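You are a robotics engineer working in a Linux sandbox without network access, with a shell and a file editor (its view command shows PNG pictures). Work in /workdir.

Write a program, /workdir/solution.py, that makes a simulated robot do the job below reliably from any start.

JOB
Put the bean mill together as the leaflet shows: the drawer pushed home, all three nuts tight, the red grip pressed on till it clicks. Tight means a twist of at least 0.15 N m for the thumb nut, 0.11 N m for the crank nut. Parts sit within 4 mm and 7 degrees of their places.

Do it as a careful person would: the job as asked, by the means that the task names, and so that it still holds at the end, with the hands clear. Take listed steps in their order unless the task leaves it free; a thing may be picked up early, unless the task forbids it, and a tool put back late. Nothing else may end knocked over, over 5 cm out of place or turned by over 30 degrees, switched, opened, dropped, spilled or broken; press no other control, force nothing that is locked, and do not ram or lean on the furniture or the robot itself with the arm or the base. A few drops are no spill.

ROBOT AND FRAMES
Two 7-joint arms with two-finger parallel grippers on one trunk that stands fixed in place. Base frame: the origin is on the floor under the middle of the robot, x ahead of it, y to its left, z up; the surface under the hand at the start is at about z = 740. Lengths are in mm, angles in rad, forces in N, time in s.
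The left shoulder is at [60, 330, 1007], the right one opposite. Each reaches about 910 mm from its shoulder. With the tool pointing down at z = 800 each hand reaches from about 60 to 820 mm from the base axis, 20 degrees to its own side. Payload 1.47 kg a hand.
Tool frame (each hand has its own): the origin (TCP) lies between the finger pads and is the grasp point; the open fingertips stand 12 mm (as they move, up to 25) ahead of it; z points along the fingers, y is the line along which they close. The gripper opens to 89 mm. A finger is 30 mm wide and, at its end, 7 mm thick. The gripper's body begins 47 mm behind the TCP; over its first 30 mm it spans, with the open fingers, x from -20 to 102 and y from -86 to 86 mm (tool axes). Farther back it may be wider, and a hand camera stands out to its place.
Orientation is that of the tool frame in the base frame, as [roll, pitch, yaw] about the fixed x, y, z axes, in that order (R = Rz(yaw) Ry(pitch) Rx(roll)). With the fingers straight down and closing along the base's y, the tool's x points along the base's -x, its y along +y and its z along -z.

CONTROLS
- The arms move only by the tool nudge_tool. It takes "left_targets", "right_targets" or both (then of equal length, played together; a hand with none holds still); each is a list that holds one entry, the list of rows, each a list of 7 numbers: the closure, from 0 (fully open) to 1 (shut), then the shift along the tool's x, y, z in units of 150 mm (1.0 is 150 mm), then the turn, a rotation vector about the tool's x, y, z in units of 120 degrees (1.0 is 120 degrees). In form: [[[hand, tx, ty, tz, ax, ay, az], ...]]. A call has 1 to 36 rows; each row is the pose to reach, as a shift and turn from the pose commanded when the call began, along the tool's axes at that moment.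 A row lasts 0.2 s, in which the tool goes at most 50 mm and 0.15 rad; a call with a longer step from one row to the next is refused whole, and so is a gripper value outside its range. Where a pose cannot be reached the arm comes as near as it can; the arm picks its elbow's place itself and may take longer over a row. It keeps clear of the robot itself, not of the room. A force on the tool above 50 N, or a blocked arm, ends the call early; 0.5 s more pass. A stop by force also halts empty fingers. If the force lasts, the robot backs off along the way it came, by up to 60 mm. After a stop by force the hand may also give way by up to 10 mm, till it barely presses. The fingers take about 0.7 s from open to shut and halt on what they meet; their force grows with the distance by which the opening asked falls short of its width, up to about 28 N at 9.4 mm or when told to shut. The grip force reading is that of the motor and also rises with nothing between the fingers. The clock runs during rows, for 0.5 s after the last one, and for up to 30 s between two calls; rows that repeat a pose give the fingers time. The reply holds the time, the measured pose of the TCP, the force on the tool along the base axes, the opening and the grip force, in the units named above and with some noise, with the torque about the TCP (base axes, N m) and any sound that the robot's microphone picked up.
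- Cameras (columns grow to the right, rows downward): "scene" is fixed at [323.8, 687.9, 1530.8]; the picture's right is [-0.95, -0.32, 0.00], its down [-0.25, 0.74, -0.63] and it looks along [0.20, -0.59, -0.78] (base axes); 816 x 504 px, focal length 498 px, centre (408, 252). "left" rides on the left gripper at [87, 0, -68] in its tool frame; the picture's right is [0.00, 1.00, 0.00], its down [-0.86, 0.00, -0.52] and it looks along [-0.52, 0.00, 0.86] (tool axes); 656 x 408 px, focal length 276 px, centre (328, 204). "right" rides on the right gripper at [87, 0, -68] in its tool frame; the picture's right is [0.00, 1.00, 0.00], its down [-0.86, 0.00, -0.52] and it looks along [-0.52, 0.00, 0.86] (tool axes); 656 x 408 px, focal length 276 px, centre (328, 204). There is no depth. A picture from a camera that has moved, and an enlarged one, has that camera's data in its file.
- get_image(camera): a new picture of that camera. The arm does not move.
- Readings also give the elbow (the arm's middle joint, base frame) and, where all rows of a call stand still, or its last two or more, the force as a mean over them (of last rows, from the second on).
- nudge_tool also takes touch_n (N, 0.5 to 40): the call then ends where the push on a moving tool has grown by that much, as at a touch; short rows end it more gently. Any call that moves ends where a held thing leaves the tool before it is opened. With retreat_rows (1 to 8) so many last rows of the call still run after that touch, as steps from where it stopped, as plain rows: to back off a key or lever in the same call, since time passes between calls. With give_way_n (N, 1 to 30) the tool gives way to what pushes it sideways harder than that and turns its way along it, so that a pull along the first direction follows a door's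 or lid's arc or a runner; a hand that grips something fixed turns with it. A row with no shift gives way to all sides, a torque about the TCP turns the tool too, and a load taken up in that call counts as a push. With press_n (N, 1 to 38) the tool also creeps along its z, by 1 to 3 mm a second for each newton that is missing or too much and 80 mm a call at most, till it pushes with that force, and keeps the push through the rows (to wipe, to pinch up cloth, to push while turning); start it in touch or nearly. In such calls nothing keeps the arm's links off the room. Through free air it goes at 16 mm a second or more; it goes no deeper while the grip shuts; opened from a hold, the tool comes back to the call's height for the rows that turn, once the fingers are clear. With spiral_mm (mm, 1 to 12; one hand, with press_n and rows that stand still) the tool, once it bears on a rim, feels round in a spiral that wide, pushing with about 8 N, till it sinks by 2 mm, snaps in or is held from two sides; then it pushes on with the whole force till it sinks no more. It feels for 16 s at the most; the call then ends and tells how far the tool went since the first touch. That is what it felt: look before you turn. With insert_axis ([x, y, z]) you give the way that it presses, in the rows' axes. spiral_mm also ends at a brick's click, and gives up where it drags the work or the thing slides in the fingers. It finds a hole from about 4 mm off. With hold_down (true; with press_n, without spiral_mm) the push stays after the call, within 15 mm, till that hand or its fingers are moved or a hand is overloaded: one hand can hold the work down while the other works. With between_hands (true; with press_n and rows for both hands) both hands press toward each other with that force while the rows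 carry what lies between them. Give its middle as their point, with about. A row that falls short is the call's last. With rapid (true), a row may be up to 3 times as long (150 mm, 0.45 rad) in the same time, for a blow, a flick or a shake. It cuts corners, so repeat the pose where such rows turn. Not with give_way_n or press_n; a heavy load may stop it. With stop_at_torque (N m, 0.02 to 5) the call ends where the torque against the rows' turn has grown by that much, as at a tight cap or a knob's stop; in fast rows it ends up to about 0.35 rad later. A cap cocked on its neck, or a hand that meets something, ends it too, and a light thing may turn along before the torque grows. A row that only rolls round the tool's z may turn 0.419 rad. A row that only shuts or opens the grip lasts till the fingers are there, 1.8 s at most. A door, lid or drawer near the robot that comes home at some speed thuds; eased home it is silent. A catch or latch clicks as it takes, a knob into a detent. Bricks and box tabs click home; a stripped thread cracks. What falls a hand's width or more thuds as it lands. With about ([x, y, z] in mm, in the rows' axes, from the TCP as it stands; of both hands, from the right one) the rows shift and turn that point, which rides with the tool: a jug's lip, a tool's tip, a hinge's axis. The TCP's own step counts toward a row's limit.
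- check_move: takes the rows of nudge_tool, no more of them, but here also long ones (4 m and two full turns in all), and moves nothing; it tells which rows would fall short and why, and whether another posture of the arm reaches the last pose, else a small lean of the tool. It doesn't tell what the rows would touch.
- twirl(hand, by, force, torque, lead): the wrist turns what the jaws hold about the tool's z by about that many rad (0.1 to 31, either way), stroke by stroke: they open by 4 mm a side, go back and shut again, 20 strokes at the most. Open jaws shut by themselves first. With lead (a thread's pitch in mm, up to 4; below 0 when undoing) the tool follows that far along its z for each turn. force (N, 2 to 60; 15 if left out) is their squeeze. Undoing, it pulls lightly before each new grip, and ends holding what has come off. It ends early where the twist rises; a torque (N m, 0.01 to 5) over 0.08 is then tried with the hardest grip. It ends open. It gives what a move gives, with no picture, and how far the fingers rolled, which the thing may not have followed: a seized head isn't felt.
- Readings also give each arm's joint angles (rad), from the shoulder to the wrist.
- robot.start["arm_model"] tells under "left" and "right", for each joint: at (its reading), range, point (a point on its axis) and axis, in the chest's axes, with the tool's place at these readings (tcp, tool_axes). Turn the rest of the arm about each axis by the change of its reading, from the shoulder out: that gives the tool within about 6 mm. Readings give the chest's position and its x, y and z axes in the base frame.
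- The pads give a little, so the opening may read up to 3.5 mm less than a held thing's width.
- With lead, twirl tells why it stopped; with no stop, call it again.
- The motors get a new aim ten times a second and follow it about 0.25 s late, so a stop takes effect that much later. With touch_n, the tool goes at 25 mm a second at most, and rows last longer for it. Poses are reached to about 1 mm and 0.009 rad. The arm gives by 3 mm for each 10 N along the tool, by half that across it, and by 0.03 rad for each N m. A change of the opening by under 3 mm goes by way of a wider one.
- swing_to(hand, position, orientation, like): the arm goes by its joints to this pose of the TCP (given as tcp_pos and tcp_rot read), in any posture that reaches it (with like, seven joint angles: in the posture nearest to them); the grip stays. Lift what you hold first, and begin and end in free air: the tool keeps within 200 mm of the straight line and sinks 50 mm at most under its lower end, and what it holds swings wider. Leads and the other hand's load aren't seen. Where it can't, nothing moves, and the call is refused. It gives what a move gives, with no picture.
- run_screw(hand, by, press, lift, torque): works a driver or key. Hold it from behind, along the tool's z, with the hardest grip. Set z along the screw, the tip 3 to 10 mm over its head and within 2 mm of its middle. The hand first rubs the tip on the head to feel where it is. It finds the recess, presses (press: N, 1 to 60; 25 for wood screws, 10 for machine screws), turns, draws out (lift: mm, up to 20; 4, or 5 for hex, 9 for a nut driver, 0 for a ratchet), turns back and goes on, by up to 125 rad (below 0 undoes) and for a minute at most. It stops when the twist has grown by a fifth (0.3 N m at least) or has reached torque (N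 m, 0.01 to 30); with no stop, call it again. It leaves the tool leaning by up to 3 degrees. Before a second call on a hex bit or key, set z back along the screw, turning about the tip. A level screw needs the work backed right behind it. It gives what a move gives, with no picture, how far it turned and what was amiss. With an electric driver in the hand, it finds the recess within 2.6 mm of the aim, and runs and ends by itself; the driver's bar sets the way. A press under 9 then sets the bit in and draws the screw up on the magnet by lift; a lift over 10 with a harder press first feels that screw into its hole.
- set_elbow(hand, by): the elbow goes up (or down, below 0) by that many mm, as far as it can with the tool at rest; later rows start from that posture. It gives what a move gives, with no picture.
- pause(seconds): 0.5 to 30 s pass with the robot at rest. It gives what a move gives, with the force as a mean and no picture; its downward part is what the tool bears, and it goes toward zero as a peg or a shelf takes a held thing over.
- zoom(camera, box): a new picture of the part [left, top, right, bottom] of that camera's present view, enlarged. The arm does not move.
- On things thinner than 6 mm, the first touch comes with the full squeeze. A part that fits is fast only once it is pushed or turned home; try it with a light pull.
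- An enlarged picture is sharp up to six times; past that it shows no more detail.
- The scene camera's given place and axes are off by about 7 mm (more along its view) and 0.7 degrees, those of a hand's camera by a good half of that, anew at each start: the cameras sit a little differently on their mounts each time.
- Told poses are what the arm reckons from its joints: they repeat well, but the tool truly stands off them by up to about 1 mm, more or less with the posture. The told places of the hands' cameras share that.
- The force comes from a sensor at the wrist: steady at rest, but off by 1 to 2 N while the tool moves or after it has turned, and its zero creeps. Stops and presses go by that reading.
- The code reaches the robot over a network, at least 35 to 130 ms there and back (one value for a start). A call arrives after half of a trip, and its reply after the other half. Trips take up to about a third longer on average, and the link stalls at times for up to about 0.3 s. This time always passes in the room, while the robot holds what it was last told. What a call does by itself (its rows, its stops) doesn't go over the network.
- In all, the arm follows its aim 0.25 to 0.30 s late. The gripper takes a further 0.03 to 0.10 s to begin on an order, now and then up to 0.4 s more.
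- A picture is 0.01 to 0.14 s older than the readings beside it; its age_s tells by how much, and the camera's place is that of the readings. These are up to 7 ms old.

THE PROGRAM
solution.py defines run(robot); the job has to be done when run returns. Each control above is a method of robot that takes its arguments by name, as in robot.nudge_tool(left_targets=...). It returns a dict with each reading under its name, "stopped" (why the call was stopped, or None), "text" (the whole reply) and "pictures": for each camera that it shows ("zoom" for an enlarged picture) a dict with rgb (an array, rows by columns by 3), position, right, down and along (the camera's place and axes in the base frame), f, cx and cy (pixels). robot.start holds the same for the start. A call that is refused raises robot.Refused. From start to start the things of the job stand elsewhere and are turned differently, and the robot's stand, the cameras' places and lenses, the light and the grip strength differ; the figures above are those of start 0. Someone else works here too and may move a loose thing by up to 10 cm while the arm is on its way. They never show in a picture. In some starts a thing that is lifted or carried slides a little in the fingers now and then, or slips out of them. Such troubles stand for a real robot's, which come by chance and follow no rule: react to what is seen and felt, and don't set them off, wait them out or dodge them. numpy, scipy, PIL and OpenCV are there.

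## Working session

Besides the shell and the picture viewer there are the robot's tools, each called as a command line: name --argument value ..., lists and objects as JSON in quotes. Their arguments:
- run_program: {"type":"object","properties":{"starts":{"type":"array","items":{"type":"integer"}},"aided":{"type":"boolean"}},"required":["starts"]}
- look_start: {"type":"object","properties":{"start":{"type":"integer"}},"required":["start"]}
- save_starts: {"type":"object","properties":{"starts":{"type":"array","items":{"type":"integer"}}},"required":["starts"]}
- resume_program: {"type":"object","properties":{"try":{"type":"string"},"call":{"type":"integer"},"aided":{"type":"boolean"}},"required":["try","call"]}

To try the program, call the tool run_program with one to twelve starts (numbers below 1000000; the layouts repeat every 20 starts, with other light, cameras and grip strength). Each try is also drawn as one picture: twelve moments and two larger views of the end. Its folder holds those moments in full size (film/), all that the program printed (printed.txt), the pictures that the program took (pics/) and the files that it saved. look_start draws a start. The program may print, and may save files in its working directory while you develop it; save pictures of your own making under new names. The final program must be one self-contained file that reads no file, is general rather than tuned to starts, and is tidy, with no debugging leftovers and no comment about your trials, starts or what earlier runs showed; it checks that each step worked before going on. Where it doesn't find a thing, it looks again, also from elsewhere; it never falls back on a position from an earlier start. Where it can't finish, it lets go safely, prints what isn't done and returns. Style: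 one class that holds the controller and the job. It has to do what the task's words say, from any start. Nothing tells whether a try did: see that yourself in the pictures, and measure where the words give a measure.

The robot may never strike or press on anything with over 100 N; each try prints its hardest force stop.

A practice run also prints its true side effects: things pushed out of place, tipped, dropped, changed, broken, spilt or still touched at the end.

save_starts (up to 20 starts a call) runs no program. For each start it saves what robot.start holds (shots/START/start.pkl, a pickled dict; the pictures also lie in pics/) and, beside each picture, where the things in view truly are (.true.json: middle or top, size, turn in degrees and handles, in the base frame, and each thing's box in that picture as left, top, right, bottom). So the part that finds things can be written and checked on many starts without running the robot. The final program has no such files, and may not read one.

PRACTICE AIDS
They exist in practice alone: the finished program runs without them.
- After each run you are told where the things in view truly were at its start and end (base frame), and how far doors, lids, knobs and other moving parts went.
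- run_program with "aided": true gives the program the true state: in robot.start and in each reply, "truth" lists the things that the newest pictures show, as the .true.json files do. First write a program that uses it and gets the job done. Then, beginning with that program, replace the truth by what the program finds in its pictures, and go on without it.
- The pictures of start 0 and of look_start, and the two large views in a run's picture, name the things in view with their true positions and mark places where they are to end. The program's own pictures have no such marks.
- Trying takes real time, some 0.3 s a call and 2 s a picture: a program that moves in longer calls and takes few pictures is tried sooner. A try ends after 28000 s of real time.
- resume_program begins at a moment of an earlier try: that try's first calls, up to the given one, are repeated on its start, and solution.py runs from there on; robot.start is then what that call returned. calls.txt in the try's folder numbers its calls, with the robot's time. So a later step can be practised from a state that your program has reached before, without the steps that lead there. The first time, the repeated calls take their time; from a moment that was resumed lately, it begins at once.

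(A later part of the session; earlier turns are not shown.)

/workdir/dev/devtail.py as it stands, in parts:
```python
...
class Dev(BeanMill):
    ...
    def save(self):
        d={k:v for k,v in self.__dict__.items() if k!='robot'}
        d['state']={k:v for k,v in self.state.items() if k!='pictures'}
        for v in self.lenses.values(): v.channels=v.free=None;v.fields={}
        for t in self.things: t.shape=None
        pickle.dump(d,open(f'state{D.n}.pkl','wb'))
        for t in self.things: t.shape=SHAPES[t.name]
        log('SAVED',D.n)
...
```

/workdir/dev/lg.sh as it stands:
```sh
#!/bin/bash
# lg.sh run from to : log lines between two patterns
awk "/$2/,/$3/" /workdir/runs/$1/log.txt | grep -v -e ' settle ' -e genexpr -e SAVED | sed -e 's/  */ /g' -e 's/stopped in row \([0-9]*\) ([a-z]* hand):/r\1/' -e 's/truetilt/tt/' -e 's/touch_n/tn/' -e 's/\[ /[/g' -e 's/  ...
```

```bash
cd /workdir; cat src/b_parts.py | sed -n 120,273p
```

```text
    tip, face = fingertip(opening), opening / 2
    return np.array([
        (-16, 16, face, face + 6, tip - 39, tip), (-8, 8, face + 6, face + 13, tip - 45, tip - 8),
        (-16, 16, face + 2, face + 17, -47, tip - 38), (-11, 11, face + 10, face + 32, -60, tip - 46),
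        (-7, 7, face + 28, 53 + 0.42 * opening, -90, tip - 56), (-24, 29, -1, 53, -80, -47),
        (-38, 38, -1, 53, -290, -80), (72, 110, -1, 14, -102, -64), (30, 80, -1, 6, -130, -85),
        (-58, -30, -1, 20, -122, -79), (-90, 90, -1, 90, -300, -200)], np.float32)


def hand_shape(opening):
    """What of a hand stands in the view of its own camera."""
    return shape([box(*row * (1, 1, side, side, 1, 1)) for row in hand_boxes(opening)[:6] for side in (-1, 1)], (), 50)


def hand_gap(pose, opening, cloud, finger_weight=3):
    """Least distance between a hand and a cloud of points, up to 40 mm; at the fingers it counts by a weight."""
    boxes = hand_boxes(opening)
    local = ((cloud - pose[:3, 3]) @ pose[:3, :3]).astype(np.float32)
    local[:, 1] = np.abs(local[:, 1])
    local = local[((local > (-130, -1, -340)) & (local < (150, 130, 65))).all(1), None]
    outside = np.maximum(np.maximum(boxes[:, 0::2] - local, local - boxes[:, 1::2]), 0)
    outside[:, :2] *= finger_weight
    return float(np.sqrt(np.einsum("ijk,ijk->ij", outside, outside).min(initial=1600)))


def hand_bottom(pose, opening):
    """The height of a hand's lowest point."""
    slopes = np.array([pose[2, 0], -abs(pose[2, 1]), pose[2, 2]])
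    return pose[2, 3] + (hand_boxes(opening).reshape(-1, 3, 2) * slopes[:, None]).min(2).sum(1).min()


# The room that a twirling hand takes up, from its fingertips.
SWEEP = surface(lathe([(36, 0), (42, 40), (72, 54), (72, 86), (112, 88), (112, 150), (70, 160), (70, 330)]), 8)


def hold(width, spot, yaws=np.arange(24) * PI / 12, sides=(0,)):
    """How a thing is gripped: its width there, the fingertips' spot, the hand's yaws and its offsets to the side."""
    leeway = min(3.5, width / 2) if spot else width / 2
    return SimpleNamespace(width=width, leeway=leeway, spot=spot, yaws=yaws, sides=sides, opening=width + 14)


HOLDS = {
    "stand": hold(66, (0, 0, 63.5), np.array([-5, -1, 1, 5]) * PI / 6),
    "block": hold(60, (52, 0, 8), (0, PI)),
    "drawer": hold(56, (0, -24, 12), (-PI / 2, PI / 2)),
    "bush": hold(22, (0, 0, 13)),
    "ring burr": hold(55.5, (0, 0, 11)),
    "spindle": hold(9.6, (0, 0, 88), np.arange(8) * PI / 4),
    "cone burr": hold(22, (0, 0, 19)),
    "auger": hold(20.6, (0, 0, 23.5)),
    "hopper": hold(6, (0, 0, 47), sides=(-44.5, 44.5)),
    "bridge": hold(21.6, (0, 0, 3), (0, PI)),
    "thumb nut": hold(25, (0, 0, 4)),
    "crank": hold(14, (30, 0, 1.5), (0, PI)),
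    "crank nut": hold(22, (0, 0, 5)),
    "grip": hold(24.8, (0, 0, 12)),
}

# Holds that are good enough to move a part out of a tight corner.
SPARE_HOLDS = {
    "drawer": [hold(56, (0, 15, 12), (-PI / 2, PI / 2)), hold(3.5, (0, 0, 18), (-PI / 2, PI / 2), (-26.5, 26.5))],
    "bridge": [hold(21.6, (0, 0, 16))],
    "crank": [hold(7.8, (CRANK_ARM, 0, 9))],
}

# For a hold lower than this the fingertips feel for the table, or the pads may ride up over the part.
FLAT = 2.0

# A part that leans by more than this has tumbled.
TUMBLED = 0.7

# Long parts that lean by more than this are tipped about their length, and then settle by themselves.
BARS = {"bridge": 2.0, "crank": TUMBLED}

# Where a part that has tumbled is gripped: its width, and the levels nearest to its foot and to its top.
WAISTS = {"drawer": (56, 12, 20), "bush": (22, 12, 19), "ring burr": (60, 10, 18), "spindle": (10, 68, 68),
          "cone burr": (28, 6, 14), "auger": (37, 8, 15), "hopper": (68, 6, 8), "bridge": (21.6, 4, 30),
          "thumb nut": (25, 6, 13), "crank": (22, 2, 12), "crank nut": (22, 7, 15), "grip": (24.8, 16, 26)}


def grasps(way, tilt):
    """Tool poses in a part's frame that grip it, tilted about the line along which the fingers close."""
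    x, y, z = way.spot
    inset = np.clip(20 * tilt, -7, 7)
    z = max(z, 1.5 + (16 - abs(inset)) * abs(np.sin(tilt)))
    return np.array([at(x, y, z, yaw) @ at(y=side) @ DOWN @ turn(y=tilt) @ at(inset, 0, -fingertip(way.width))
                     for yaw in way.yaws for side in way.sides])


def turning_grasps(name, inset, depth):
    """Slanting tool poses in a part's frame, by which it can be given a quarter turn from the table to the table."""
    width, low, high = WAISTS[name]
    return np.array([at(0, 0, level, yaw) @ DOWN @ turn(y=side * tilt) @ at(edge, 0, depth - fingertip(width))
                     for slant in (0.1, 0.57, 0.71, 0.86, 1.0, 1.3)
                     for tilt, level in ((slant, high), (PI - slant, low))
                     for side in (-1, 1) for edge in {-inset, inset} for yaw in np.arange(24) * PI / 12])


def endwise_grasps(height):
    """Tool poses in a part's frame that grip it between its foot and its top."""
    return np.array([at(0, 0, height / 2, yaw) @ turn(x=side * PI / 2) @ at(edge, 0, 5 - fingertip(height))
                     for side in (-1, 1) for edge in (-8, 0, 8) for yaw in np.arange(24) * PI / 12])


def seat(pose, entry, caught, drop=0.0, on_spindle=np.inf, lever=None, spiral=None):
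    """Where a part sits on the stand, and how it gets there.

    Heights count from the seat. At the entry the part first meets the mill, once caught it slides home by itself,
    and at the drop the fingers must let it. Above on_spindle it is threaded over the spindle, which may lean.
    A part with a lever is keyed: a turn moves the key as if it were that far out.
    One with a spiral may be rubbed round that widely to find its hole.
    """
    return SimpleNamespace(pose=pose, entry=entry, caught=caught, drop=drop, on_spindle=on_spindle, lever=lever,
                           spiral=spiral, square=bool(lever) and on_spindle < 0)


SEATS = {
    "drawer": seat(at(0, -6.5, 15), 0, 0),
    "bush": seat(at(z=50), 12, 6, spiral=4),
    "ring burr": seat(at(z=62), 8, 4, lever=30),
    "spindle": seat(at(z=51), 20, 7, spiral=5),
    "cone burr": seat(at(z=71), 127, 50, 39, -9, 14),
    "auger": seat(at(z=99), 99, 20, 7, -9, 14),
    "hopper": seat(at(z=82), 116, 3.5, 0, 9),
    "bridge": seat(at(z=140), 58, 5, 0, 28, 68, spiral=2),
    "thumb nut": seat(at(POST, 0, 156), 10, 4, spiral=4),
    "crank": seat(at(z=172.2), 26, 4.5, 0, -9, 14),
    "crank nut": seat(at(z=190), 8, 3.5, 0, -9, spiral=4),
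    "grip": seat(at(CRANK_ARM, 0, 177), 19, 9, spiral=4),
}

# The turns (of 1 mm) that take a nut down its thread, and the twists (N m) that count as tight.
THREAD = 6.2
TIGHT = {"thumb nut": 0.15, "crank nut": 0.11}

# How far the stand or the block may be slid, and where a part is put down for the other hand.
LEEWAY = 43.0
BETWEEN_HANDS = (430, 0)

# Offsets (ahead, aside, twist) at which a part that catches is tried again.
FEELERS = ((0, 0, 0), (0, 0, 0), (1.2, 0, 0), (-1.2, 0, 0), (0, 0, 1), (0, 0, -1), (0, 1.2, 0), (0, -1.2, 0),
           (2.4, 0, 0), (-2.4, 0, 0), (0, 0, 2), (0, 0, -2), (3.6, 0, 0), (-3.6, 0, 0))

# Offsets (back, aside) from which a hand may look past its load.
PEERS = ((70, 0), (60, 40), (60, -40), (0, 60), (0, -60), (-50, 0), (0, 110), (0, -110), (130, 0), (-130, 0))

INVENTORY = ("leaflet", "stand", "hopper", "block", "spindle", "bridge", "drawer", "ring burr", "cone burr", "auger",
             "grip", "bush", "thumb nut", "thumb nut", "crank", "crank nut")

# The table is surveyed in lanes (hand, y) and rows (the camera's x, the hand's tilt, the stretch of x in view).
LANES = (("left", 290), ("left", 50), ("right", -190))
ROWS = ((420, 0.1, (190, 450)), (520, 0.45, (400, 660)), (640, 0.6, (620, 910)))
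```

```bash
cd /workdir; sed -n 1,119p src/b_parts.py; grep -n 'ring burr' runs/036_start122/log.txt | grep -v 'in lower' | cut -c1-200;  grep -n 'ring burr' runs/036_start125/log.txt | grep -v 'in lower' | cut -c1-200; cat dev/bycall.py
```

```text
# ------------------------------------------------------------------------------------ the parts

POST = 68.0
CRANK_ARM = 78.0
KNOB = at(0, -43, 16.5) @ turn(x=PI / 2)
BOARD = at(0, -96, 2) @ turn(x=0.96)

# Brightness, redness and yellowness against the table, as logarithms.
TINTS = {"green": (-0.5, -0.23, 0.05), "cream": (-0.1, 0.05, 0.12), "brass": (-0.1, 0.15, 0.45), "dark": (-0.5, 0, 0),
         "steel": (0, 0.02, 0.04), "red": (-0.55, 0.6, 0.35), "wood": (-0.35, 0.26, 0.44)}


def nut_shape(radius, height, colour):
    solid = lathe([(9, 0), (9, 4.7), (radius, 4.7), (radius, height - 1), (radius - 0.5, height)],
                  [(3.3, 0), (3.3, height - 0.6), (5.8, height)])
    edges = [arc(radius - 0.5, height), arc(radius, 4.7), arc(9, 0), arc(3.5, 0), arc(5.8, height)]
    return shape([solid], edges, 1.5, [arc(3.3, height - 0.6)], colour)


SHAPES = {
    "leaflet": shape(
        [box(-210, 210, 0, 321, -3, 0, BOARD), box(-207, 207, -35, 96, 0, 80), box(-207, 207, 25, 96, 0, 165)],
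        [carry(BOARD, side) for side in rectangle(-210, 210, 0, 87, 0)]
        + [carry(BOARD, [(x, 8, 0), (x, 87, 0)]) for x in range(-200, 201, 80)], 8.0, (), None, 2 * PI),
    "stand": shape(
        [box(-84.7, 84.7, -74.7, 54.7, 0, 13.7), box(-80, -29, -45, 45, 14, 50), box(29, 80, -45, 45, 14, 50),
         box(-82, 82, -47, 47, 50, 61.3), lathe([(33, 62), (33, 70)], [(28.8, 62), (28.8, 70)], outlined=False)]
        + [lathe([(2.9, 62), (2.9, 165), (2.2, 166)], pose=at(x)) for x in (-POST, POST)],
        rectangle(-82, 82, -47, 47, 61.3) + rectangle(-82, 82, -47, 47, 50) + [arc(19.7, 61.5), arc(12, 61.7)]
        + rectangle(-84.7, 84.7, -74.7, 54.7, 13.7) + rectangle(-84.7, 84.7, -74.7, 54.7, 0)
        + [arc(r, 70, 0, a - 1.25, a + 1.25) for r in (28.8, 33) for a in (0, PI)],
        4.0, [arc(7.3, 61.7), arc(2.2, 166, -POST), arc(2.2, 166, POST)], "green", 2 * PI),
    "block": shape(
        [box(-26, 74, -30, 30, 0, 23.7)],
        rectangle(-26, 74, -30, 30, 23.7) + rectangle(-26, 74, -30, 30, 0) + uprights(-26, 74, -30, 30, 0, 23.7),
        4.0, [arc(7.3, 23.7, 50)], "wood", 2 * PI),
    "drawer": shape(
        [box(-28, 28, -43, 43, 0, 2), box(-28, -25, -43, 43, 0, 31), box(25, 28, -43, 43, 0, 31),
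         box(-28, 28, -43, -40, 0, 31), box(-28, 28, 40, 43, 0, 31),
         lathe([(4, 0), (4, 9), (8.6, 9), (8.6, 18.6)], pose=KNOB)],
        rectangle(-28, 28, -43, 43, 31, 4) + rectangle(-25, 25, -40, 40, 31, 3) + rectangle(-28, 28, -43, 43, 2, 4),
        3.0, [carry(KNOB, arc(8.6, z)) for z in (9, 18.6)], "cream", 2 * PI, "brass"),
    "bush": shape(
        [lathe([(6, 0), (7, 1.2), (7, 12), (11, 12), (11, 21)], [(4.4, 0), (4.4, 20), (5.2, 21)])],
        [arc(11, 21), arc(11, 12), arc(7, 1.2), arc(4.5, 0)], 1.5, [arc(4.4, 20)], "brass"),
    "ring burr": shape(
        [lathe([(27.9, 0), (27.9, 25), (27, 26)], [(19, 0), (22.4, 26)]),
         box(-6, 6, 27, 33, 0, 7.5), box(-6, 6, -33, -27, 0, 7.5)],
        [arc(27.9, 25), arc(22.4, 26), arc(27.9, 0), arc(19.5, 0)], 2.5,
        [[(-6, 28 * s, 7.5), (-6, 33 * s, 7.5), (6, 33 * s, 7.5), (6, 28 * s, 7.5)] for s in (-1, 1)], "dark", PI),
    "spindle": shape(
        [lathe([(4, 0), (4, 20)]), box(-5, 5, -5, 5, 20, 80.6), lathe([(4.9, 80.6), (4.9, 121.2)]),
         box(-3.5, 3.5, -3.5, 3.5, 121.2, 131.2), lathe([(2.9, 131.2), (2.9, 146), (2.2, 147)])],
        uprights(-5, 5, -5, 5, 20, 80.6) + uprights(-3.5, 3.5, -3.5, 3.5, 121.2, 131.2), 1.5,
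        square(10, 80.6) + square(10, 20) + square(7, 131.2) + [arc(2.2, 147)], None, PI / 2),
    "cone burr": shape(
        [lathe([(16.7, 0), (11, 18), (11, 28)], [(5.25, 0), (5.25, 28)])],
        [arc(16.7, 0), arc(11, 28), *square(10.8, 0)], 1.8, square(10.5, 28), "dark", PI / 2),
    "auger": shape(
        [lathe([(10.4, 0), (10.4, 32)], [(5.25, 0), (5.25, 32)]), lathe([(18.5, 1), (18.5, 8)], outlined=False)],
        [arc(10.4, 31.7), arc(19, 20.5, 0, PI, -PI, -11.5)], 1.8, square(10.5, 32), "steel", 2 * PI),
    "hopper": shape(
        [lathe([(32, 0), (32, 12), (47, 46), (47, 58)],
               [(28.5, 0), (28.5, 6), (22.6, 6), (22.6, 8.5), (43.8, 47), (43.8, 58)])],
        [arc(47, 58), arc(43.8, 58), arc(32, 0), arc(22.6, 6.4)], 3.5, (), "cream"),
    "bridge": shape(
        [box(-80, 80, -11, 11, 0, 9.8), lathe([(10.8, 9.8), (10.8, 30)], [(5.3, 9.8), (5.3, 29), (6.3, 30)])],
        rectangle(-80, 80, -11, 11, 9.8) + rectangle(-80, 80, -11, 11, 0), 3.5,
        [arc(10.8, 30), arc(5.3, 29), arc(3.6, 9.8, -POST), arc(3.6, 9.8, POST)], "green", PI),
    "thumb nut": nut_shape(12.8, 15, "brass"),
    "crank": shape(
        [lathe([(11, 0), (11, 12)], [(3.7, 0), (3.7, 12)]), box(9, 84, -7, 7, 0, 5),
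         lathe([(3.9, 5), (3.9, 23), (3.2, 24)], pose=at(CRANK_ARM))],
        [arc(11, 12), arc(11, 0), arc(7.9, 5, CRANK_ARM, -PI / 2, PI / 2), arc(3.2, 24, CRANK_ARM)]
        + [[(10, 7.1 * s, z), (CRANK_ARM, 7.9 * s, z)] for s in (-1, 1) for z in (0, 5)],
        2.0, square(7.4, 12), "steel", 2 * PI),
    "crank nut": nut_shape(11.3, 17, "steel"),
    "grip": shape(
        [lathe([(9.2, 0), (11.7, 14), (12.7, 24), (11.8, 30), (9.2, 34)])],
        [arc(9.2, 34), arc(9.2, 0), arc(4.2, 0)], 1.5, (), "red"),
}

# How a part lies when it has fallen on its side.
SIDES = {"drawer": turn(y=PI / 2), "bush": turn(y=1.3), "ring burr": turn(y=PI / 2), "spindle": turn(y=PI / 2),
         "cone burr": turn(y=1.77), "auger": turn(y=1.7), "hopper": turn(y=1.26), "bridge": turn(x=PI / 2),
         "thumb nut": turn(y=PI / 2), "crank": turn(x=PI / 2), "crank nut": turn(y=PI / 2), "grip": turn(y=PI / 2)}

# Level faces above the table on which a part may land.
LEDGES = {"stand": [box(-82, 82, -47, 47, 62, 62), box(-85, 85, -75, -52, 14, 14)],
          "block": [box(-26, 74, -30, 30, 24, 24)]}


# ---------------------------------------------------------------------------------- the gripper

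FULLY_OPEN = 88.9


def fingertip(opening):
    """How far the fingertips stand ahead of the TCP: the fingers swing on 55 mm links."""
    return np.sqrt(55 ** 2 - (opening / 2 - 8.985) ** 2) - 29.84


def finger_shape(opening):
    """Both fingers, with the edges that the hand's own camera sees against the background."""
    tip, face = fingertip(opening), opening / 2
    solids, edges = [], []
    for s in (-1, 1):
        solids += [box(-14, 16, s * face, s * (face + 2), tip - 38, tip - 1.6),
                   box(-16, 16, s * (face + 2), s * (face + 6), tip - 39, tip),
                   box(-8, 8, s * (face + 6), s * (face + 13), tip - 45, tip - 8)]
        edges += [[(-14, s * face, tip - 34), (-14, s * face, tip - 6)],
                  [(-10, s * face, tip - 1.6), (12, s * face, tip - 1.6)],
                  [(9, s * (face + 13), tip - 30), (9, s * (face + 13), tip - 14)],
                  [(17, s * (face + 6), tip - 12), (17, s * (face + 6), tip - 4)]]
    return shape(solids, edges, 0.7)


def hand_boxes(opening):
    """Boxes (x0, x1, y0, y1, z0, z1) round one half of a hand and its wrist; the first two are the finger."""
30: found ring burr [418.4 273.5 740. ] yaw 12.9 lean 0.0
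115:=== STEP 6 stack ring burr real 783
116: plan ring burr 0.5s left cost 1.2 tilt 0.00 goal [456.7 106.9 802. ] yaw -1.5 lean 0.0
119: fit ring burr in measure_part pics [37] ok 0.63 moved [-0.6  0.3  0. ] [0.  0.  0.7] -> [417.8 273.8 740. ] yaw 13.6 lean 0.0
128: fit ring burr in aim pics [41] same 0.55 moved [-0.6  0.3  0.4] [0. 0. 0.] -> [456.2 106.8 832.2] yaw -1.4 lean 0.2
202:!! Trouble: the ring burr does not go down to its place. 
204: plan ring burr 0.1s left cost 0.4 tilt 0.00 goal [438.4 273.5 740. ] yaw 43.7 lean 0.0
206: fit ring burr in set_aside pics [56] same 0.60 moved [-0.2  0.1  0.1] [ 0. -0. -0.] -> [438.1 274.  769.8] yaw 43.5 lean 0.3
214: forget ring burr
222: examine ring burr pics..62 guess [440.2 273.7 740.2] yaw 43.5 lean 0.2 -> 0.60 [440.3 273.4 740.6] yaw 20.3 lean 0.0
223: found ring burr [440.3 273.4 740. ] yaw 20.3 lean 0.0
228: plan ring burr 0.2s left cost 1.2 tilt 0.00 goal [457.4 106.3 802.3] yaw -1.3 lean 0.0
230: fit ring burr in measure_part pics [66] ok 0.66 moved [-0.9  0.7  0. ] [0.  0.  1.4] -> [439.5 274.1 740. ] yaw 21.7 lean 0.0
239: fit ring burr in aim pics [70] same 0.59 moved [-0.4  0.3  0.3] [ 0.  0. -0.] -> [457.6 105.9 832.1] yaw -1.3 lean 0.1
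255: fit ring burr in measure_height pics [72] ok 0.63 moved [0.2 0.1 0.1] [ 0.   0.  -0.2] -> [456.9 106.2 802.6] yaw -1.4 lean 0.0
29: found ring burr [565.8  91.5 740. ] yaw -0.2 lean 0.0
128:=== STEP 6 stack ring burr real 775
129: plan ring burr 0.8s left cost 1.7 tilt 0.00 goal [505.1 -56.1 801.7] yaw -91.9 lean 0.0
131: fit ring burr in measure_part pics [39] ok 0.56 moved [-2.  2.  0.] [ 0.   0.  -1.4] -> [563.8  93.5 740. ] yaw -1.7 lean 0.0
140: fit ring burr in aim pics [43] same 0.46 moved [ 0.6  0.  -0.2] [ 0. -0.  0.] -> [505.6 -55.9 831.7] yaw -91.9 lean 0.1
224:!! Trouble: the ring burr does not go down to its place. 
226: plan ring burr 0.1s left cost 0.4 tilt 0.00 goal [565.8 111.5 740. ] yaw -91.7 lean 0.0
228: fit ring burr in set_aside pics [58] SLID 0.60 moved [-0.4  0.2 -0.8] [ 0.1  0.2 11.4] -> [566.6 111.6 770. ] yaw -80.3 lean 0.2
236: forget ring burr
243: examine ring burr pics..64 guess [567.3 110.1 739.1] yaw -92.0 lean 0.1 -> 0.60 [567.6 109.8 739.6] yaw -82.4 lean 0.0
244: found ring burr [567.6 109.8 740. ] yaw -82.4 lean 0.0
251: plan ring burr 0.6s left cost 1.5 tilt 0.00 goal [504.6 -55.5 801.6] yaw -92.5 lean 0.0
254: fit ring burr in measure_part pics [68] ok 0.57 moved [-1.   0.7  0. ] [0.  0.  0.1] -> [566.6 110.5 740. ] yaw -82.3 lean 0.0
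263: fit ring burr in aim pics [72] same 0.51 moved [ 0.9 -0.2 -0.4] [ 0. -0. -0.] -> [506.  -56.8 831.5] yaw -92.1 lean 0.2
269: fit ring burr in measure_height pics [73] ok 0.61 moved [0.  0.2 0.1] [0.  0.  0.5] -> [505.2 -56.  801.7] yaw -91.5 lean 0.0
import sys,glob
from PIL import Image,ImageDraw
def mapping(run):
    calls=[int(l.split()[0]) for l in open(f'/workdir/runs/{run}/calls.txt') if l.split()[-1]=='zoom']
    F=sorted(glob.glob(f'/workdir/runs/{run}/pics/*_zoom.png'),key=lambda f:int(f.split('/')[-1].split('_')[0]))
    return dict(zip(calls,F)),len(calls),len(F)
if __name__=='__main__':
    run,a,b,out=sys.argv[1],int(sys.argv[2]),int(sys.argv[3]),sys.argv[4]
    M,n,m=mapping(run);print(n,m)
    S=[(c,f) for c,f in M.items() if a<=c<=b];w=4
    I=Image.new('RGB',(492*w,306*((len(S)+w-1)//w)))
    for i,(c,f) in enumerate(S):
        im=Image.open(f).resize((492,306));ImageDraw.Draw(im).text((4,4),str(c),fill=(255,255,0));I.paste(im,(492*(i%w),306*(i//w)))
    I.save(out)
```

```bash
cd /workdir; cat src/c_vision.py; ls runs/036_start122 | head -40; ls runs/036_start122/pics | head -50 | tr '\n' ' '
```

```text
# ------------------------------------------------------------------------------------- pictures

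def make_view(picture, correction=np.eye(4)):
    """A picture with its camera's pose, as brightness and two boosted colour channels."""
    camera = np.eye(4)
    axes = np.stack([picture["right"], picture["down"], picture["along"]], 1)
    camera[:3, :3], camera[:3, 3] = Rotation.from_matrix(axes).as_matrix(), picture["position"]
    logs = np.log(picture["rgb"].astype(np.float32) + 12)
    channels = logs @ np.array([[1 / 3, 1, 0.5], [1 / 3, -1, 0.5], [1 / 3, 0, -1]], np.float32)
    return SimpleNamespace(camera=camera @ correction, f=picture["f"], channels=channels, fields={}, covers=[],
                           centre=np.array([picture["cx"], picture["cy"]]) - 0.5,
                           size=np.array(channels.shape[1::-1]), free=np.ones(channels.shape[:2], np.uint8))


def project(view, points):
    local = (np.asarray(points, float) - view.camera[:3, 3]) @ view.camera[:3, :3]
    return view.centre + view.f * local[..., :2] / np.maximum(local[..., 2:], 1)


def in_frame(view, pixels, border=2):
    return ((pixels >= border) & (pixels < view.size - 1 - border)).all(-1)


def pixels_per_mm(view, point):
    return view.f / max((point - view.camera[:3, 3]) @ view.camera[:3, 2], 30)


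def sample(image, pixels):
    """Interpolated values of an image at a 2D array of pixels."""
    return cv2.remap(image, pixels.astype(np.float32), None, cv2.INTER_LINEAR)


def edge_field(view, blur=0.0):
    """Thin edges as vectors at twice the angle of their normal; all clear edges count about alike."""
    blur = round(2 * blur) / 2
    if 0 not in view.fields:
        smooth = np.dstack([cv2.GaussianBlur(view.channels[..., :1], (0, 0), 1.0),
                            cv2.GaussianBlur(view.channels[..., 1:], (0, 0), 1.5)])
        dx, dy = (cv2.Scharr(smooth, -1, i, 1 - i) / 32 for i in (1, 0))
        field = np.dstack([(dx * dx - dy * dy).sum(2), 2 * (dx * dy).sum(2)])
        power = length(field) + 1e-12
        floor = 12 * np.median(power) + 1e-5
        peak = cv2.dilate(power, np.ones((5, 5), np.uint8))
        weight = (power / peak) ** 2 * peak / (peak + floor) * (0.6 + 0.4 * peak / (peak + 1e-3))
        view.fields[0] = (field * (weight / power)[..., None]).astype(np.float32)
    if blur not in view.fields:
        view.fields[blur] = cv2.GaussianBlur(view.fields[0], (0, 0), blur) * float(np.hypot(1, blur / 0.8))
    return view.fields[blur]


def projected_edges(view, pose, points, tangents):
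    """Pixels of edge points, their normals, and those normals at twice their angle."""
    pixels = project(view, carry(pose, points))
    tx, ty = unit(project(view, carry(pose, points + 0.1 * tangents)) - pixels).T
    return pixels, np.c_[-ty, tx], np.c_[ty * ty - tx * tx, -2 * tx * ty]


def edge_profiles(view, pose, edges, offsets):
    """Strength of like-directed picture edges at offsets (pixels) across each edge point."""
    pixels, normals, doubled = projected_edges(view, pose, *edges)
    spots = pixels[:, None] + offsets[:, None] * normals[:, None]
    sideways = normals[:, None, ::-1] * (1.5, -1.5)
    field = sum(sample(edge_field(view), spots + k * sideways) for k in (-1, 0, 1)) / 3
    return np.maximum(2 * (field * doubled[:, None]).sum(2) - length(field), 0), pixels, normals


def sighted(form, pose, views):
    """Each view that shows enough of a shape, with the edges that it shows."""
    result = []
    for view in views:
        others = [cover for cover in view.covers if cover.shape is not form]
        points, tangents = visible_edges(form, pose, view.camera[:3, 3], others)
        inside = in_frame(view, project(view, carry(pose, points)))
        if inside.sum() >= 8:
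            result.append((view, (points[inside], tangents[inside])))
    return result


def agreement(form, pose, views, tolerance=0.45, doubt=5):
    """How well the pictures show a shape's edges at a pose, from 0 to 1."""
    strengths = [np.zeros(doubt)]
    for view, edges in sighted(form, pose, views):
        reach = max(1.0, tolerance * pixels_per_mm(view, carry(pose, form.middle)))
        strengths.append(edge_profiles(view, pose, edges, np.linspace(-reach, reach, 15))[0].max(1))
    return float(np.concatenate(strengths).mean())


def fit(form, guess, views, freedom, reach=2.0, frame=None):
    """Draws a shape's edges onto those in the pictures and returns its pose.

    The freedom is the expected error of the guess: three shifts along the axes of a frame, and three turns about them.
    """
    frame = at(*guess[:3, 3]) if frame is None else frame
    pose, moved = guess, np.zeros(6)
    for number, width in enumerate(np.geomspace(reach, 0.25, 9)):
        if number % 4 == 0:
            shown = sighted(form, pose, views)
        system, pull = np.eye(6), -moved
        for view, edges in shown:
            scale = pixels_per_mm(view, carry(pose, form.middle))
            spread = max(width * scale, 1.2)
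            offsets = np.linspace(-2.5 * spread, 2.5 * spread, int(6 * spread) | 1)
            strength, pixels, normals = edge_profiles(view, pose, edges, offsets)
            odds = strength ** 2 * np.exp(-0.5 * (offsets / spread) ** 2)
            miss = odds @ offsets / (odds.sum(1) + 1e-9) / scale
            steps = [moved_in(frame, pose, step) for step in np.diag(freedom) * 0.01]
            slopes = np.stack([((project(view, carry(step, edges[0])) - pixels) * normals).sum(1)
                               for step in steps], 1) / (0.01 * scale)
            weighted = slopes.T * odds.max(1) / (spread / scale + 0.3) ** 2
            system, pull = system + weighted @ slopes, pull + weighted @ miss
        change = np.linalg.solve(system, pull)
        moved = moved + change
        pose = moved_in(frame, pose, freedom * change)
    return pose


def search(form, poses, shifts, views, blur):
    """The best match among some poses, each tried at many shifts."""
    scores = np.zeros((len(poses), len(shifts)))
    for row, pose in enumerate(poses):
        middle = carry(pose, form.middle)
        for view, (points, tangents) in sighted(form, pose, views):
            skip = len(points) // max(160, 60000 // len(shifts)) + 1
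            pixels, _, doubled = projected_edges(view, pose, points[::skip], tangents[::skip])
            slide = project(view, middle + shifts) - project(view, middle)
            field = edge_field(view, blur * pixels_per_mm(view, middle))
            values = sample(field, slide.astype(np.float32)[:, None] + pixels.astype(np.float32))
            scores[row] += skip * values.reshape(len(shifts), -1) @ doubled.astype(np.float32).ravel()
    row, column = np.unravel_index(scores.argmax(), scores.shape)
    return nudged(poses[row], shifts[column])


def best_of(found):
    """The entry with the highest score among some of the form (score, pose)."""
    return max(found, key=lambda entry: entry[0])


def in_fingers(form, guess, view, tool):
    """Score and pose of a held shape that may have slid and turned between the fingers."""
    pads = tool @ at(z=18) @ turn(y=np.arctan2(*guess[:3, 2] @ tool[:3, (0, 2)]))
    ray = unit(carry(guess, form.middle) - view.camera[:3, 3])
    shifts = disc(11, 0.6)
    shifts = shifts[np.abs(shifts[:, 0]) < 1.5] @ view.camera[:3, :3].T
    angles = np.linspace(-0.45, 0.45, 2 * int(0.375 * form.radius) + 1)
    turns = [(pads, (0, 1, 0)), (pads, (0.3, 0, 0)), (guess, (0, 0, 1))][:3 if form.symmetry else 2]

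    def refined(pose):
        pose = fit(form, pose, [view], (2, 0.3, 2, 0.01, 0.03, 0.02), 0.8, pads)
        shift, spin = difference(guess, pose)
        return agreement(form, pose, [view], 0.3) - 0.004 * length(shift) - 0.1 * length(spin), pose

    found = [refined(guess)]
    for frame, axis in turns * 2:
        best = best_of(found)[1]
        for start in (best, guess, nudged(best, -4 * ray), nudged(best, 4 * ray)):
            poses = [moved_in(frame, start, np.r_[0, 0, 0, axis] * angle) for angle in angles]
            found.append(refined(search(form, poses, shifts, [view], 0.5)))
    return best_of(found)


def merit(form, pose, views, tolerance):
    """How likely it is that a shape is at a pose: enough of its edges must show, and its colours."""
    return agreement(form, pose, views, tolerance, len(form.points) // 3) - off_colour(form, pose, views)


def pin_down(form, guess, views, floor):
    """Score and pose of a shape near a guess and above a floor, at any slant.

    It is likeliest to lie as guessed, to be upright and to rest on the floor.
    """
    def scored(pose, bonus):
        gap = carry(pose, form.cloud)[:, 2].min() - floor
        odd = 0.03 * max(-3 - gap, 0) + 0.006 * np.clip(abs(gap) - 2, 0, 6) - 0.02 * pose[2, 2]
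        return merit(form, pose, views, 0.6) + bonus - odd, pose

    chance, found = np.random.default_rng(0), [scored(fit(form, guess, views, (2, 2, 0.5, 0, 0, 0.05), 1.5), 0.025)]
    for blurs in ((1.0, 0.6), (3.0, 2.0, 2.0, 1.4, 1.0, 0.6)):
        pose = guess
        for blur in blurs:
            middle = at(*carry(pose, form.middle))
            spins = np.c_[np.zeros((50, 3)), chance.normal(size=(50, 3)) * np.linspace(0, 0.12 * blur, 50)[:, None]]
            shifts = np.vstack([disc(3 * blur, blur) + (0, 0, 2 * blur * level) for level in range(-3, 4)])
            pose = search(form, [moved_in(middle, pose, spin) for spin in spins], shifts, views, 0.6 * blur)
        found.append(scored(fit(form, pose, views, (2, 2, 2, 0.1, 0.1, 0.1), 1.5, at(*carry(pose, form.middle))), 0))
    return best_of(found)


def yaws(form, step, attitude=UPRIGHT):
    """Turns about the vertical that move no point of a shape farther than the step from one to the next."""
    period = form.symmetry if abs(attitude[2, 2]) > 0.9 else 2 * PI
    count = int(period * length(carry(attitude, form.points - form.middle)[:, :2]).max() / step) + 1
    return wrapped(np.arange(count) / count, 1) * period


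def scan(form, poses, spots, views, blur):
    """For each spot, the best score of a shape's upper edges there, and which of the poses gives it."""
    scores, weights = np.zeros((2, len(poses), len(spots)), np.float32)
    crowns = [visible_edges(form, pose, np.array([0, 0, 400.0])) for pose in poses]
    for view in views:
        near = np.flatnonzero(in_frame(view, project(view, spots), -form.radius / 2))
        field = np.dstack([edge_field(view, 1.5 * blur) * view.free[..., None], view.free])
        for batch in np.array_split(near, len(near) // 4000 + 1) if len(near) else ():
            centres = ((spots[batch] - view.camera[:3, 3]) @ view.camera[:3, :3]).astype(np.float32)
            for row, (pose, crown) in enumerate(zip(poses, crowns)):
                points, tangents = (edge[np.linspace(0, len(edge) - 1, 40).astype(int)] for edge in crown)
                doubled = projected_edges(view, nudged(pose, spots[batch].mean(0)), points, tangents)[2]
                arms = (carry(pose, points) @ view.camera[:3, :3]).astype(np.float32)
                x, y, z = (centres[:, None, k] + arms[:, k] for k in range(3))
                u, v = (float(view.f) * w / z + float(c) for w, c in zip((x, y), view.centre))
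                values = cv2.remap(field, u, v, cv2.INTER_NEAREST).reshape(len(batch), -1)
                scores[row, batch] += values @ np.c_[doubled, np.zeros(40)].astype(np.float32).ravel()
                weights[row, batch] += values[:, 2::3].sum(1)
    scores /= weights + 30
    return scores.max(0), scores.argmax(0)


def off_colour(form, pose, views):
    """How much the colours at a pose differ from the shape's own, each in the view where it comes nearest."""
    rings = np.vstack([arc(radius, 0)[::4] for radius in (form.radius + 12, form.radius + 50, 130)])
    total = 0.0
    for colour, points, weight in form.patches:
        misses = [0.4]
        for view in views:
            own = project(view, carry(pose, points[::len(points) // 150 + 1]))
            around = project(view, rings + carry(pose, form.middle))
            if in_frame(view, own).mean() > 0.5 and in_frame(view, around).mean() > 0.1:
                own, around = (np.median(sample(view.channels, pixels[None, in_frame(view, pixels)])[0], axis=0)
                               for pixels in (own, around))
                misses.append(length((own - around - TINTS[colour]) * (0.3, 1, 1)))
        total += max(weight * min(misses) - 0.08, 0)
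    return total


def blank(thing, view, wholly):
    """Wipes a known thing, or just its edges, out of a view, so that nothing else is taken for it."""
    form = thing.shape
    pose = thing.pose if wholly else fit(form, thing.pose, [view], (1.5, 1.5, 0, 0, 0, 0))
    for solid in form.solids if wholly else ():
        hull = cv2.convexHull(project(view, carry(pose, surface(solid, 8))).astype(np.int32))
        cv2.fillConvexPoly(view.free, hull, 0)
        cv2.polylines(view.free, [hull], True, 0, 9)
    for _, (points, tangents) in sighted(form, pose, [view]):
        strokes = np.stack([project(view, carry(pose, points + k * form.step * tangents)) for k in (-0.5, 0.5)], 1)
        thickness = int(3 + 2.5 * min(pixels_per_mm(view, pose[:3, 3]), 5))
        cv2.polylines(view.free, list(strokes.astype(np.int32)), False, 0, thickness)
    view.fields = {0: edge_field(view) * view.free[..., None]}
    view.covers = [cover for cover in view.covers if cover is not thing] + [thing]


def sightings(form, views, spots, blur, attitude=UPRIGHT, count=12):
    """Likely poses of a shape that rests on one of many spots: (score, pose), the best first."""
    slim = form.radius > 45 or abs(attitude[2, 2]) < 0.9
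    poses = [at(yaw=angle) @ resting(form, attitude) for angle in yaws(form, 3.5 * blur if slim else 12, attitude)]
    turns = np.linspace(-2, 2, 5) * blur / form.radius if slim else yaws(form, 4)
    scores, choices = scan(form, poses, spots, views, blur)
    found, top = [(0, np.eye(4))], scores.max()
    for _ in range(count):
        best = scores.argmax()
        if scores[best] < 0.4 * top:
            break
        scores[length(spots - spots[best]) < 8 + 3 * blur] = -1
        guess = at(*spots[best]) @ poses[choices[best]]
        near = [view for view in views if in_frame(view, project(view, carry(guess, form.points))).mean() > 0.2]
        flips = [moved_in(at(*pivot), guess, (0, 0, 0, 0, 0, PI)) for pivot in (guess[:3, 3], spots[best]) if slim]
        for start in (guess, *flips):
            guesses = [moved_in(at(*spots[best]), start, (0, 0, 0, 0, 0, angle)) for angle in turns]
            for group in filter(None, ([view for view in near if view.hand == hand] for hand in HANDS)):
                pose = search(form, guesses, disc(3 * blur, blur / 2), group, blur / 2)
                pose = fit(form, pose, group, (3, 3, 0, 0, 0, 0.03), blur / 2)
                score = agreement(form, pose, group, blur / 2, len(form.points) // (6 if form.radius < 200 else 2))
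                found.append((score - off_colour(form, pose, near), pose))
    return sorted(found, key=lambda entry: -entry[0])


def disc(radius, step):
    """Level shifts on a grid, out to a radius."""
    ticks = np.arange(-int(radius / step), int(radius / step) + 1) * step
    grid = np.stack(np.meshgrid(ticks, ticks, [0.0]), -1).reshape(-1, 3)
    return grid[length(grid) <= radius]


calls.txt
film
film.png
log.pkl
log.txt
pics
printed.txt
solution.py
state105.pkl
state247.pkl
state267.pkl
state289.pkl
state310.pkl
state330.pkl
state350.pkl
state368.pkl
state388.pkl
state40.pkl
state400.pkl
state415.pkl
state428.pkl
state449.pkl
state470.pkl
state487.pkl
state54.pkl
state540.pkl
state74.pkl
state83.pkl
000_left.json 000_left.png 000_right.json 000_right.png 000_scene.json 000_scene.png 008_zoom.json 008_zoom.png 009_zoom.json 009_zoom.png 013_zoom.json 013_zoom.png 014_zoom.json 014_zoom.png 017_zoom.json 017_zoom.png 018_zoom.json 018_zoom.png 020_zoom.json 020_zoom.png 021_zoom.json 021_zoom.png 024_zoom.json 024_zoom.png 025_zoom.json 025_zoom.png 027_zoom.json 027_zoom.png 028_zoom.json 028_zoom.png 031_zoom.json 031_zoom.png 032_zoom.json 032_zoom.png 034_zoom.json 034_zoom.png 035_zoom.json 035_zoom.png 039_zoom.json 039_zoom.png 040_zoom.json 040_zoom.png 044_zoom.json 044_zoom.png 045_zoom.json 045_zoom.png 047_zoom.json 047_zoom.png 048_zoom.json 048_zoom.png 
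```

```bash
cd /workdir; python3 dev/bycall.py 036_start122 106 130 /tmp/a.png; python3 dev/bycall.py 036_start125 115 140 /tmp/b.png; python3 - <<'E'
from PIL import Image
a=Image.open('/tmp/a.png');b=Image.open('/tmp/b.png')
I=Image.new('RGB',(a.width,a.height+b.height));I.paste(a,(0,0));I.paste(b,(0,a.height));I.save('/tmp/c.png');print(I.size)
E
dev/lg.sh 036_start125 'STEP 6' 'STEP 7' 160 | head -24;  dev/lg.sh 036_start125 'STEP 6' 'STEP 7' 160 | grep 'fit ring'
```

```text
161 161
162 162
(1968, 1224)
=== STEP 6 stack ring burr real 775
 plan ring burr 0.8s left cost 1.7 tilt 0.00 goal [505.1 -56.1 801.7] yaw -91.9 lean 0.0
 #119 t276 travel l [565.8 90.7 815.2] w69.6 F[0. -0.2 -0.2] J[0.2 0.5 0.2 1.8 -0.2 0.8 1.1] e1241 
 fit ring burr in measure_part pics [39] ok 0.56 moved [-2. 2. 0.] [0. 0. -1.4] -> [563.8 93.5 740.] yaw -1.7 lean 0.0
 #121 t278 close_on l [563.6 93.9 790.8] w69.6 F[0.1 0.2 -0.1] 
 #122 t279 close_on l [563.9 93.4 772.8] w69.6 F[0.2 -0.2 0.] tn=6 
 #123 t281 open_to l [563.7 93.7 773.1] w55.9 F[0.7 -0.6 0.2] 
 #124 t283 pick_up l [563.6 93.6 802.8] w55.9 F[0.2 0.1 -3.] tn=14 
 #125 t288 travel l [473. 5.2 955.3] w55.9 F[0.8 -0.1 -2.5] J[0.2 0.2 0.5 1.8 -0.1 1.1 -0.3] e1283 
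 fit stand in measure_stand pics [40] ok 0.56 moved [0. -0.1 0.] [0. 0. -0.] -> [505.1 -56.1 739.7] yaw -92.0 lean 0.0
 #128 t292 travel l [505. -55.8 865.] w55.9 F[0.5 -0.1 -2.7] J[0.3 0.6 0.5 1.7 -0.3 1. -0.2] e1231 
 fit stand in aim pics [41, 42] ok 0.57 moved [-0. 0.1 -0.1] [0. 0. -0.] -> [505.1 -56.1 739.6] yaw -92.0 lean 0.0
 fit ring burr in aim pics [43] same 0.46 moved [0.6 0. -0.2] [0. -0. 0.] -> [505.6 -55.9 831.7] yaw -91.9 lean 0.1
 #131 t298 hover l [504.2 -55.7 846.2] w55.9 F[0.3 0.1 -2.2] 
 #135 t303 lower l [505.1 -55.4 843.1] w55.9 F[-0.2 0.2 -2.2] tn=4 r6 TOUCH 
 #136 t304 lower l [505.1 -55.6 848.] w55.9 F[0.4 0. -2.5] 
 fit ring burr in lower pics [44] same 0.51 moved [-0.1 -0. 0.] [-0. 0. 0.] -> [505.5 -55.5 814.7] yaw -92.1 lean 0.2
 #138 t310 hover l [504.6 -56.7 848.2] w55.9 F[0.5 -0.1 -2.4] 
 #143 t316 lower l [504.2 -56.2 842.9] w55.9 F[0.5 -0.2 -2.] tn=4 r7 TOUCH 
 #144 t317 lower l [504.3 -56.1 847.6] w55.9 F[0.2 -0.2 -2.5] 
 fit ring burr in lower pics [45] same 0.51 moved [0.2 -0. -0.1] [0. 0. 0.] -> [505. -56.3 814.3] yaw -92.1 lean 0.3
 #146 t323 hover l [505.5 -56.7 848.2] w55.9 F[0.2 -0.1 -2.5] 
 #149 t328 lower l [504.8 -56.4 843.2] w55.9 F[0.3 0.2 -1.9] tn=4 r8 TOUCH 
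 #150 t329 lower l [504.4 -57.1 847.8] w55.9 F[0.4 -0.1 -2.7] 
 fit ring burr in measure_part pics [39] ok 0.56 moved [-2. 2. 0.] [0. 0. -1.4] -> [563.8 93.5 740.] yaw -1.7 lean 0.0
 fit ring burr in aim pics [43] same 0.46 moved [0.6 0. -0.2] [0. -0. 0.] -> [505.6 -55.9 831.7] yaw -91.9 lean 0.1
 fit ring burr in lower pics [44] same 0.51 moved [-0.1 -0. 0.] [-0. 0. 0.] -> [505.5 -55.5 814.7] yaw -92.1 lean 0.2
 fit ring burr in lower pics [45] same 0.51 moved [0.2 -0. -0.1] [0. 0. 0.] -> [505. -56.3 814.3] yaw -92.1 lean 0.3
 fit ring burr in lower pics [46] same 0.49 moved [0.2 0.2 0.] [0. 0. -0.] -> [505.4 -56.8 814.5] yaw -91.6 lean 0.3
 fit ring burr in lower pics [47] same 0.51 moved [-0.2 -0. 0.] [-0. -0. 0.] -> [504. -54.8 814.2] yaw -92.1 lean 0.3
 fit ring burr in lower pics [48] same 0.50 moved [-0.2 -0.3 -0.1] [0. -0. 0.] -> [504.9 -56.4 814.4] yaw -89.7 lean 0.2
 fit ring burr in lower pics [49] same 0.52 moved [0.4 0.1 -0.1] [-0. -0. 0.] -> [505. -56.1 814.4] yaw -93.9 lean 0.3
 fit ring burr in lower pics [50] same 0.48 moved [-0.3 -0. 0.1] [0. 0. 0.] -> [504. -57. 814.3] yaw -91.9 lean 0.2
 fit ring burr in lower pics [51] same 0.48 moved [-0. 0.2 0.1] [0. 0. -0.] -> [506.3 -55.9 814.6] yaw -91.9 lean 0.5
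 fit ring burr in lower pics [52] same 0.49 moved [-0.1 0.1 0.1] [0. -0. 0.] -> [505.9 -58.2 814.5] yaw -92.0 lean 0.0
 fit ring burr in lower pics [53] same 0.49 moved [0.2 -0.4 -0.3] [-0. 0. -0.] -> [503.9 -54.2 814.2] yaw -92.1 lean 0.1
 fit ring burr in lower pics [54] same 0.51 moved [-0.1 0.5 0.3] [0. 0. -0.] -> [504.6 -55.9 814.3] yaw -88.1 lean 0.1
 fit ring burr in lower pics [55] same 0.50 moved [-0. -0.2 -0.1] [-0. -0. 0.] -> [505.1 -57. 814.5] yaw -95.9 lean 0.0
 fit ring burr in lower pics [56] same 0.49 moved [-0. 0.1 0.1] [-0. 0. -0.] -> [506.3 -59.2 814.6] yaw -91.7 lean 0.0
 fit ring burr in lower pics [57] same 0.51 moved [-0.1 0. 0.] [0. -0. 0.] -> [503.1 -53.5 814.] yaw -91.7 lean 0.0
 fit ring burr in set_aside pics [58] SLID 0.60 moved [-0.4 0.2 -0.8] [0.1 0.2 11.4] -> [566.6 111.6 770.] yaw -80.3 lean 0.2
 fit ring burr in measure_part pics [68] ok 0.57 moved [-1. 0.7 0.] [0. 0. 0.1] -> [566.6 110.5 740.] yaw -82.3 lean 0.0
 fit ring burr in aim pics [72] same 0.51 moved [0.9 -0.2 -0.4] [0. -0. -0.] -> [506. -56.8 831.5] yaw -92.1 lean 0.2
 fit ring burr in measure_height pics [73] ok 0.61 moved [0. 0.2 0.1] [0. 0. 0.5] -> [505.2 -56. 801.7] yaw -91.5 lean 0.0
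```

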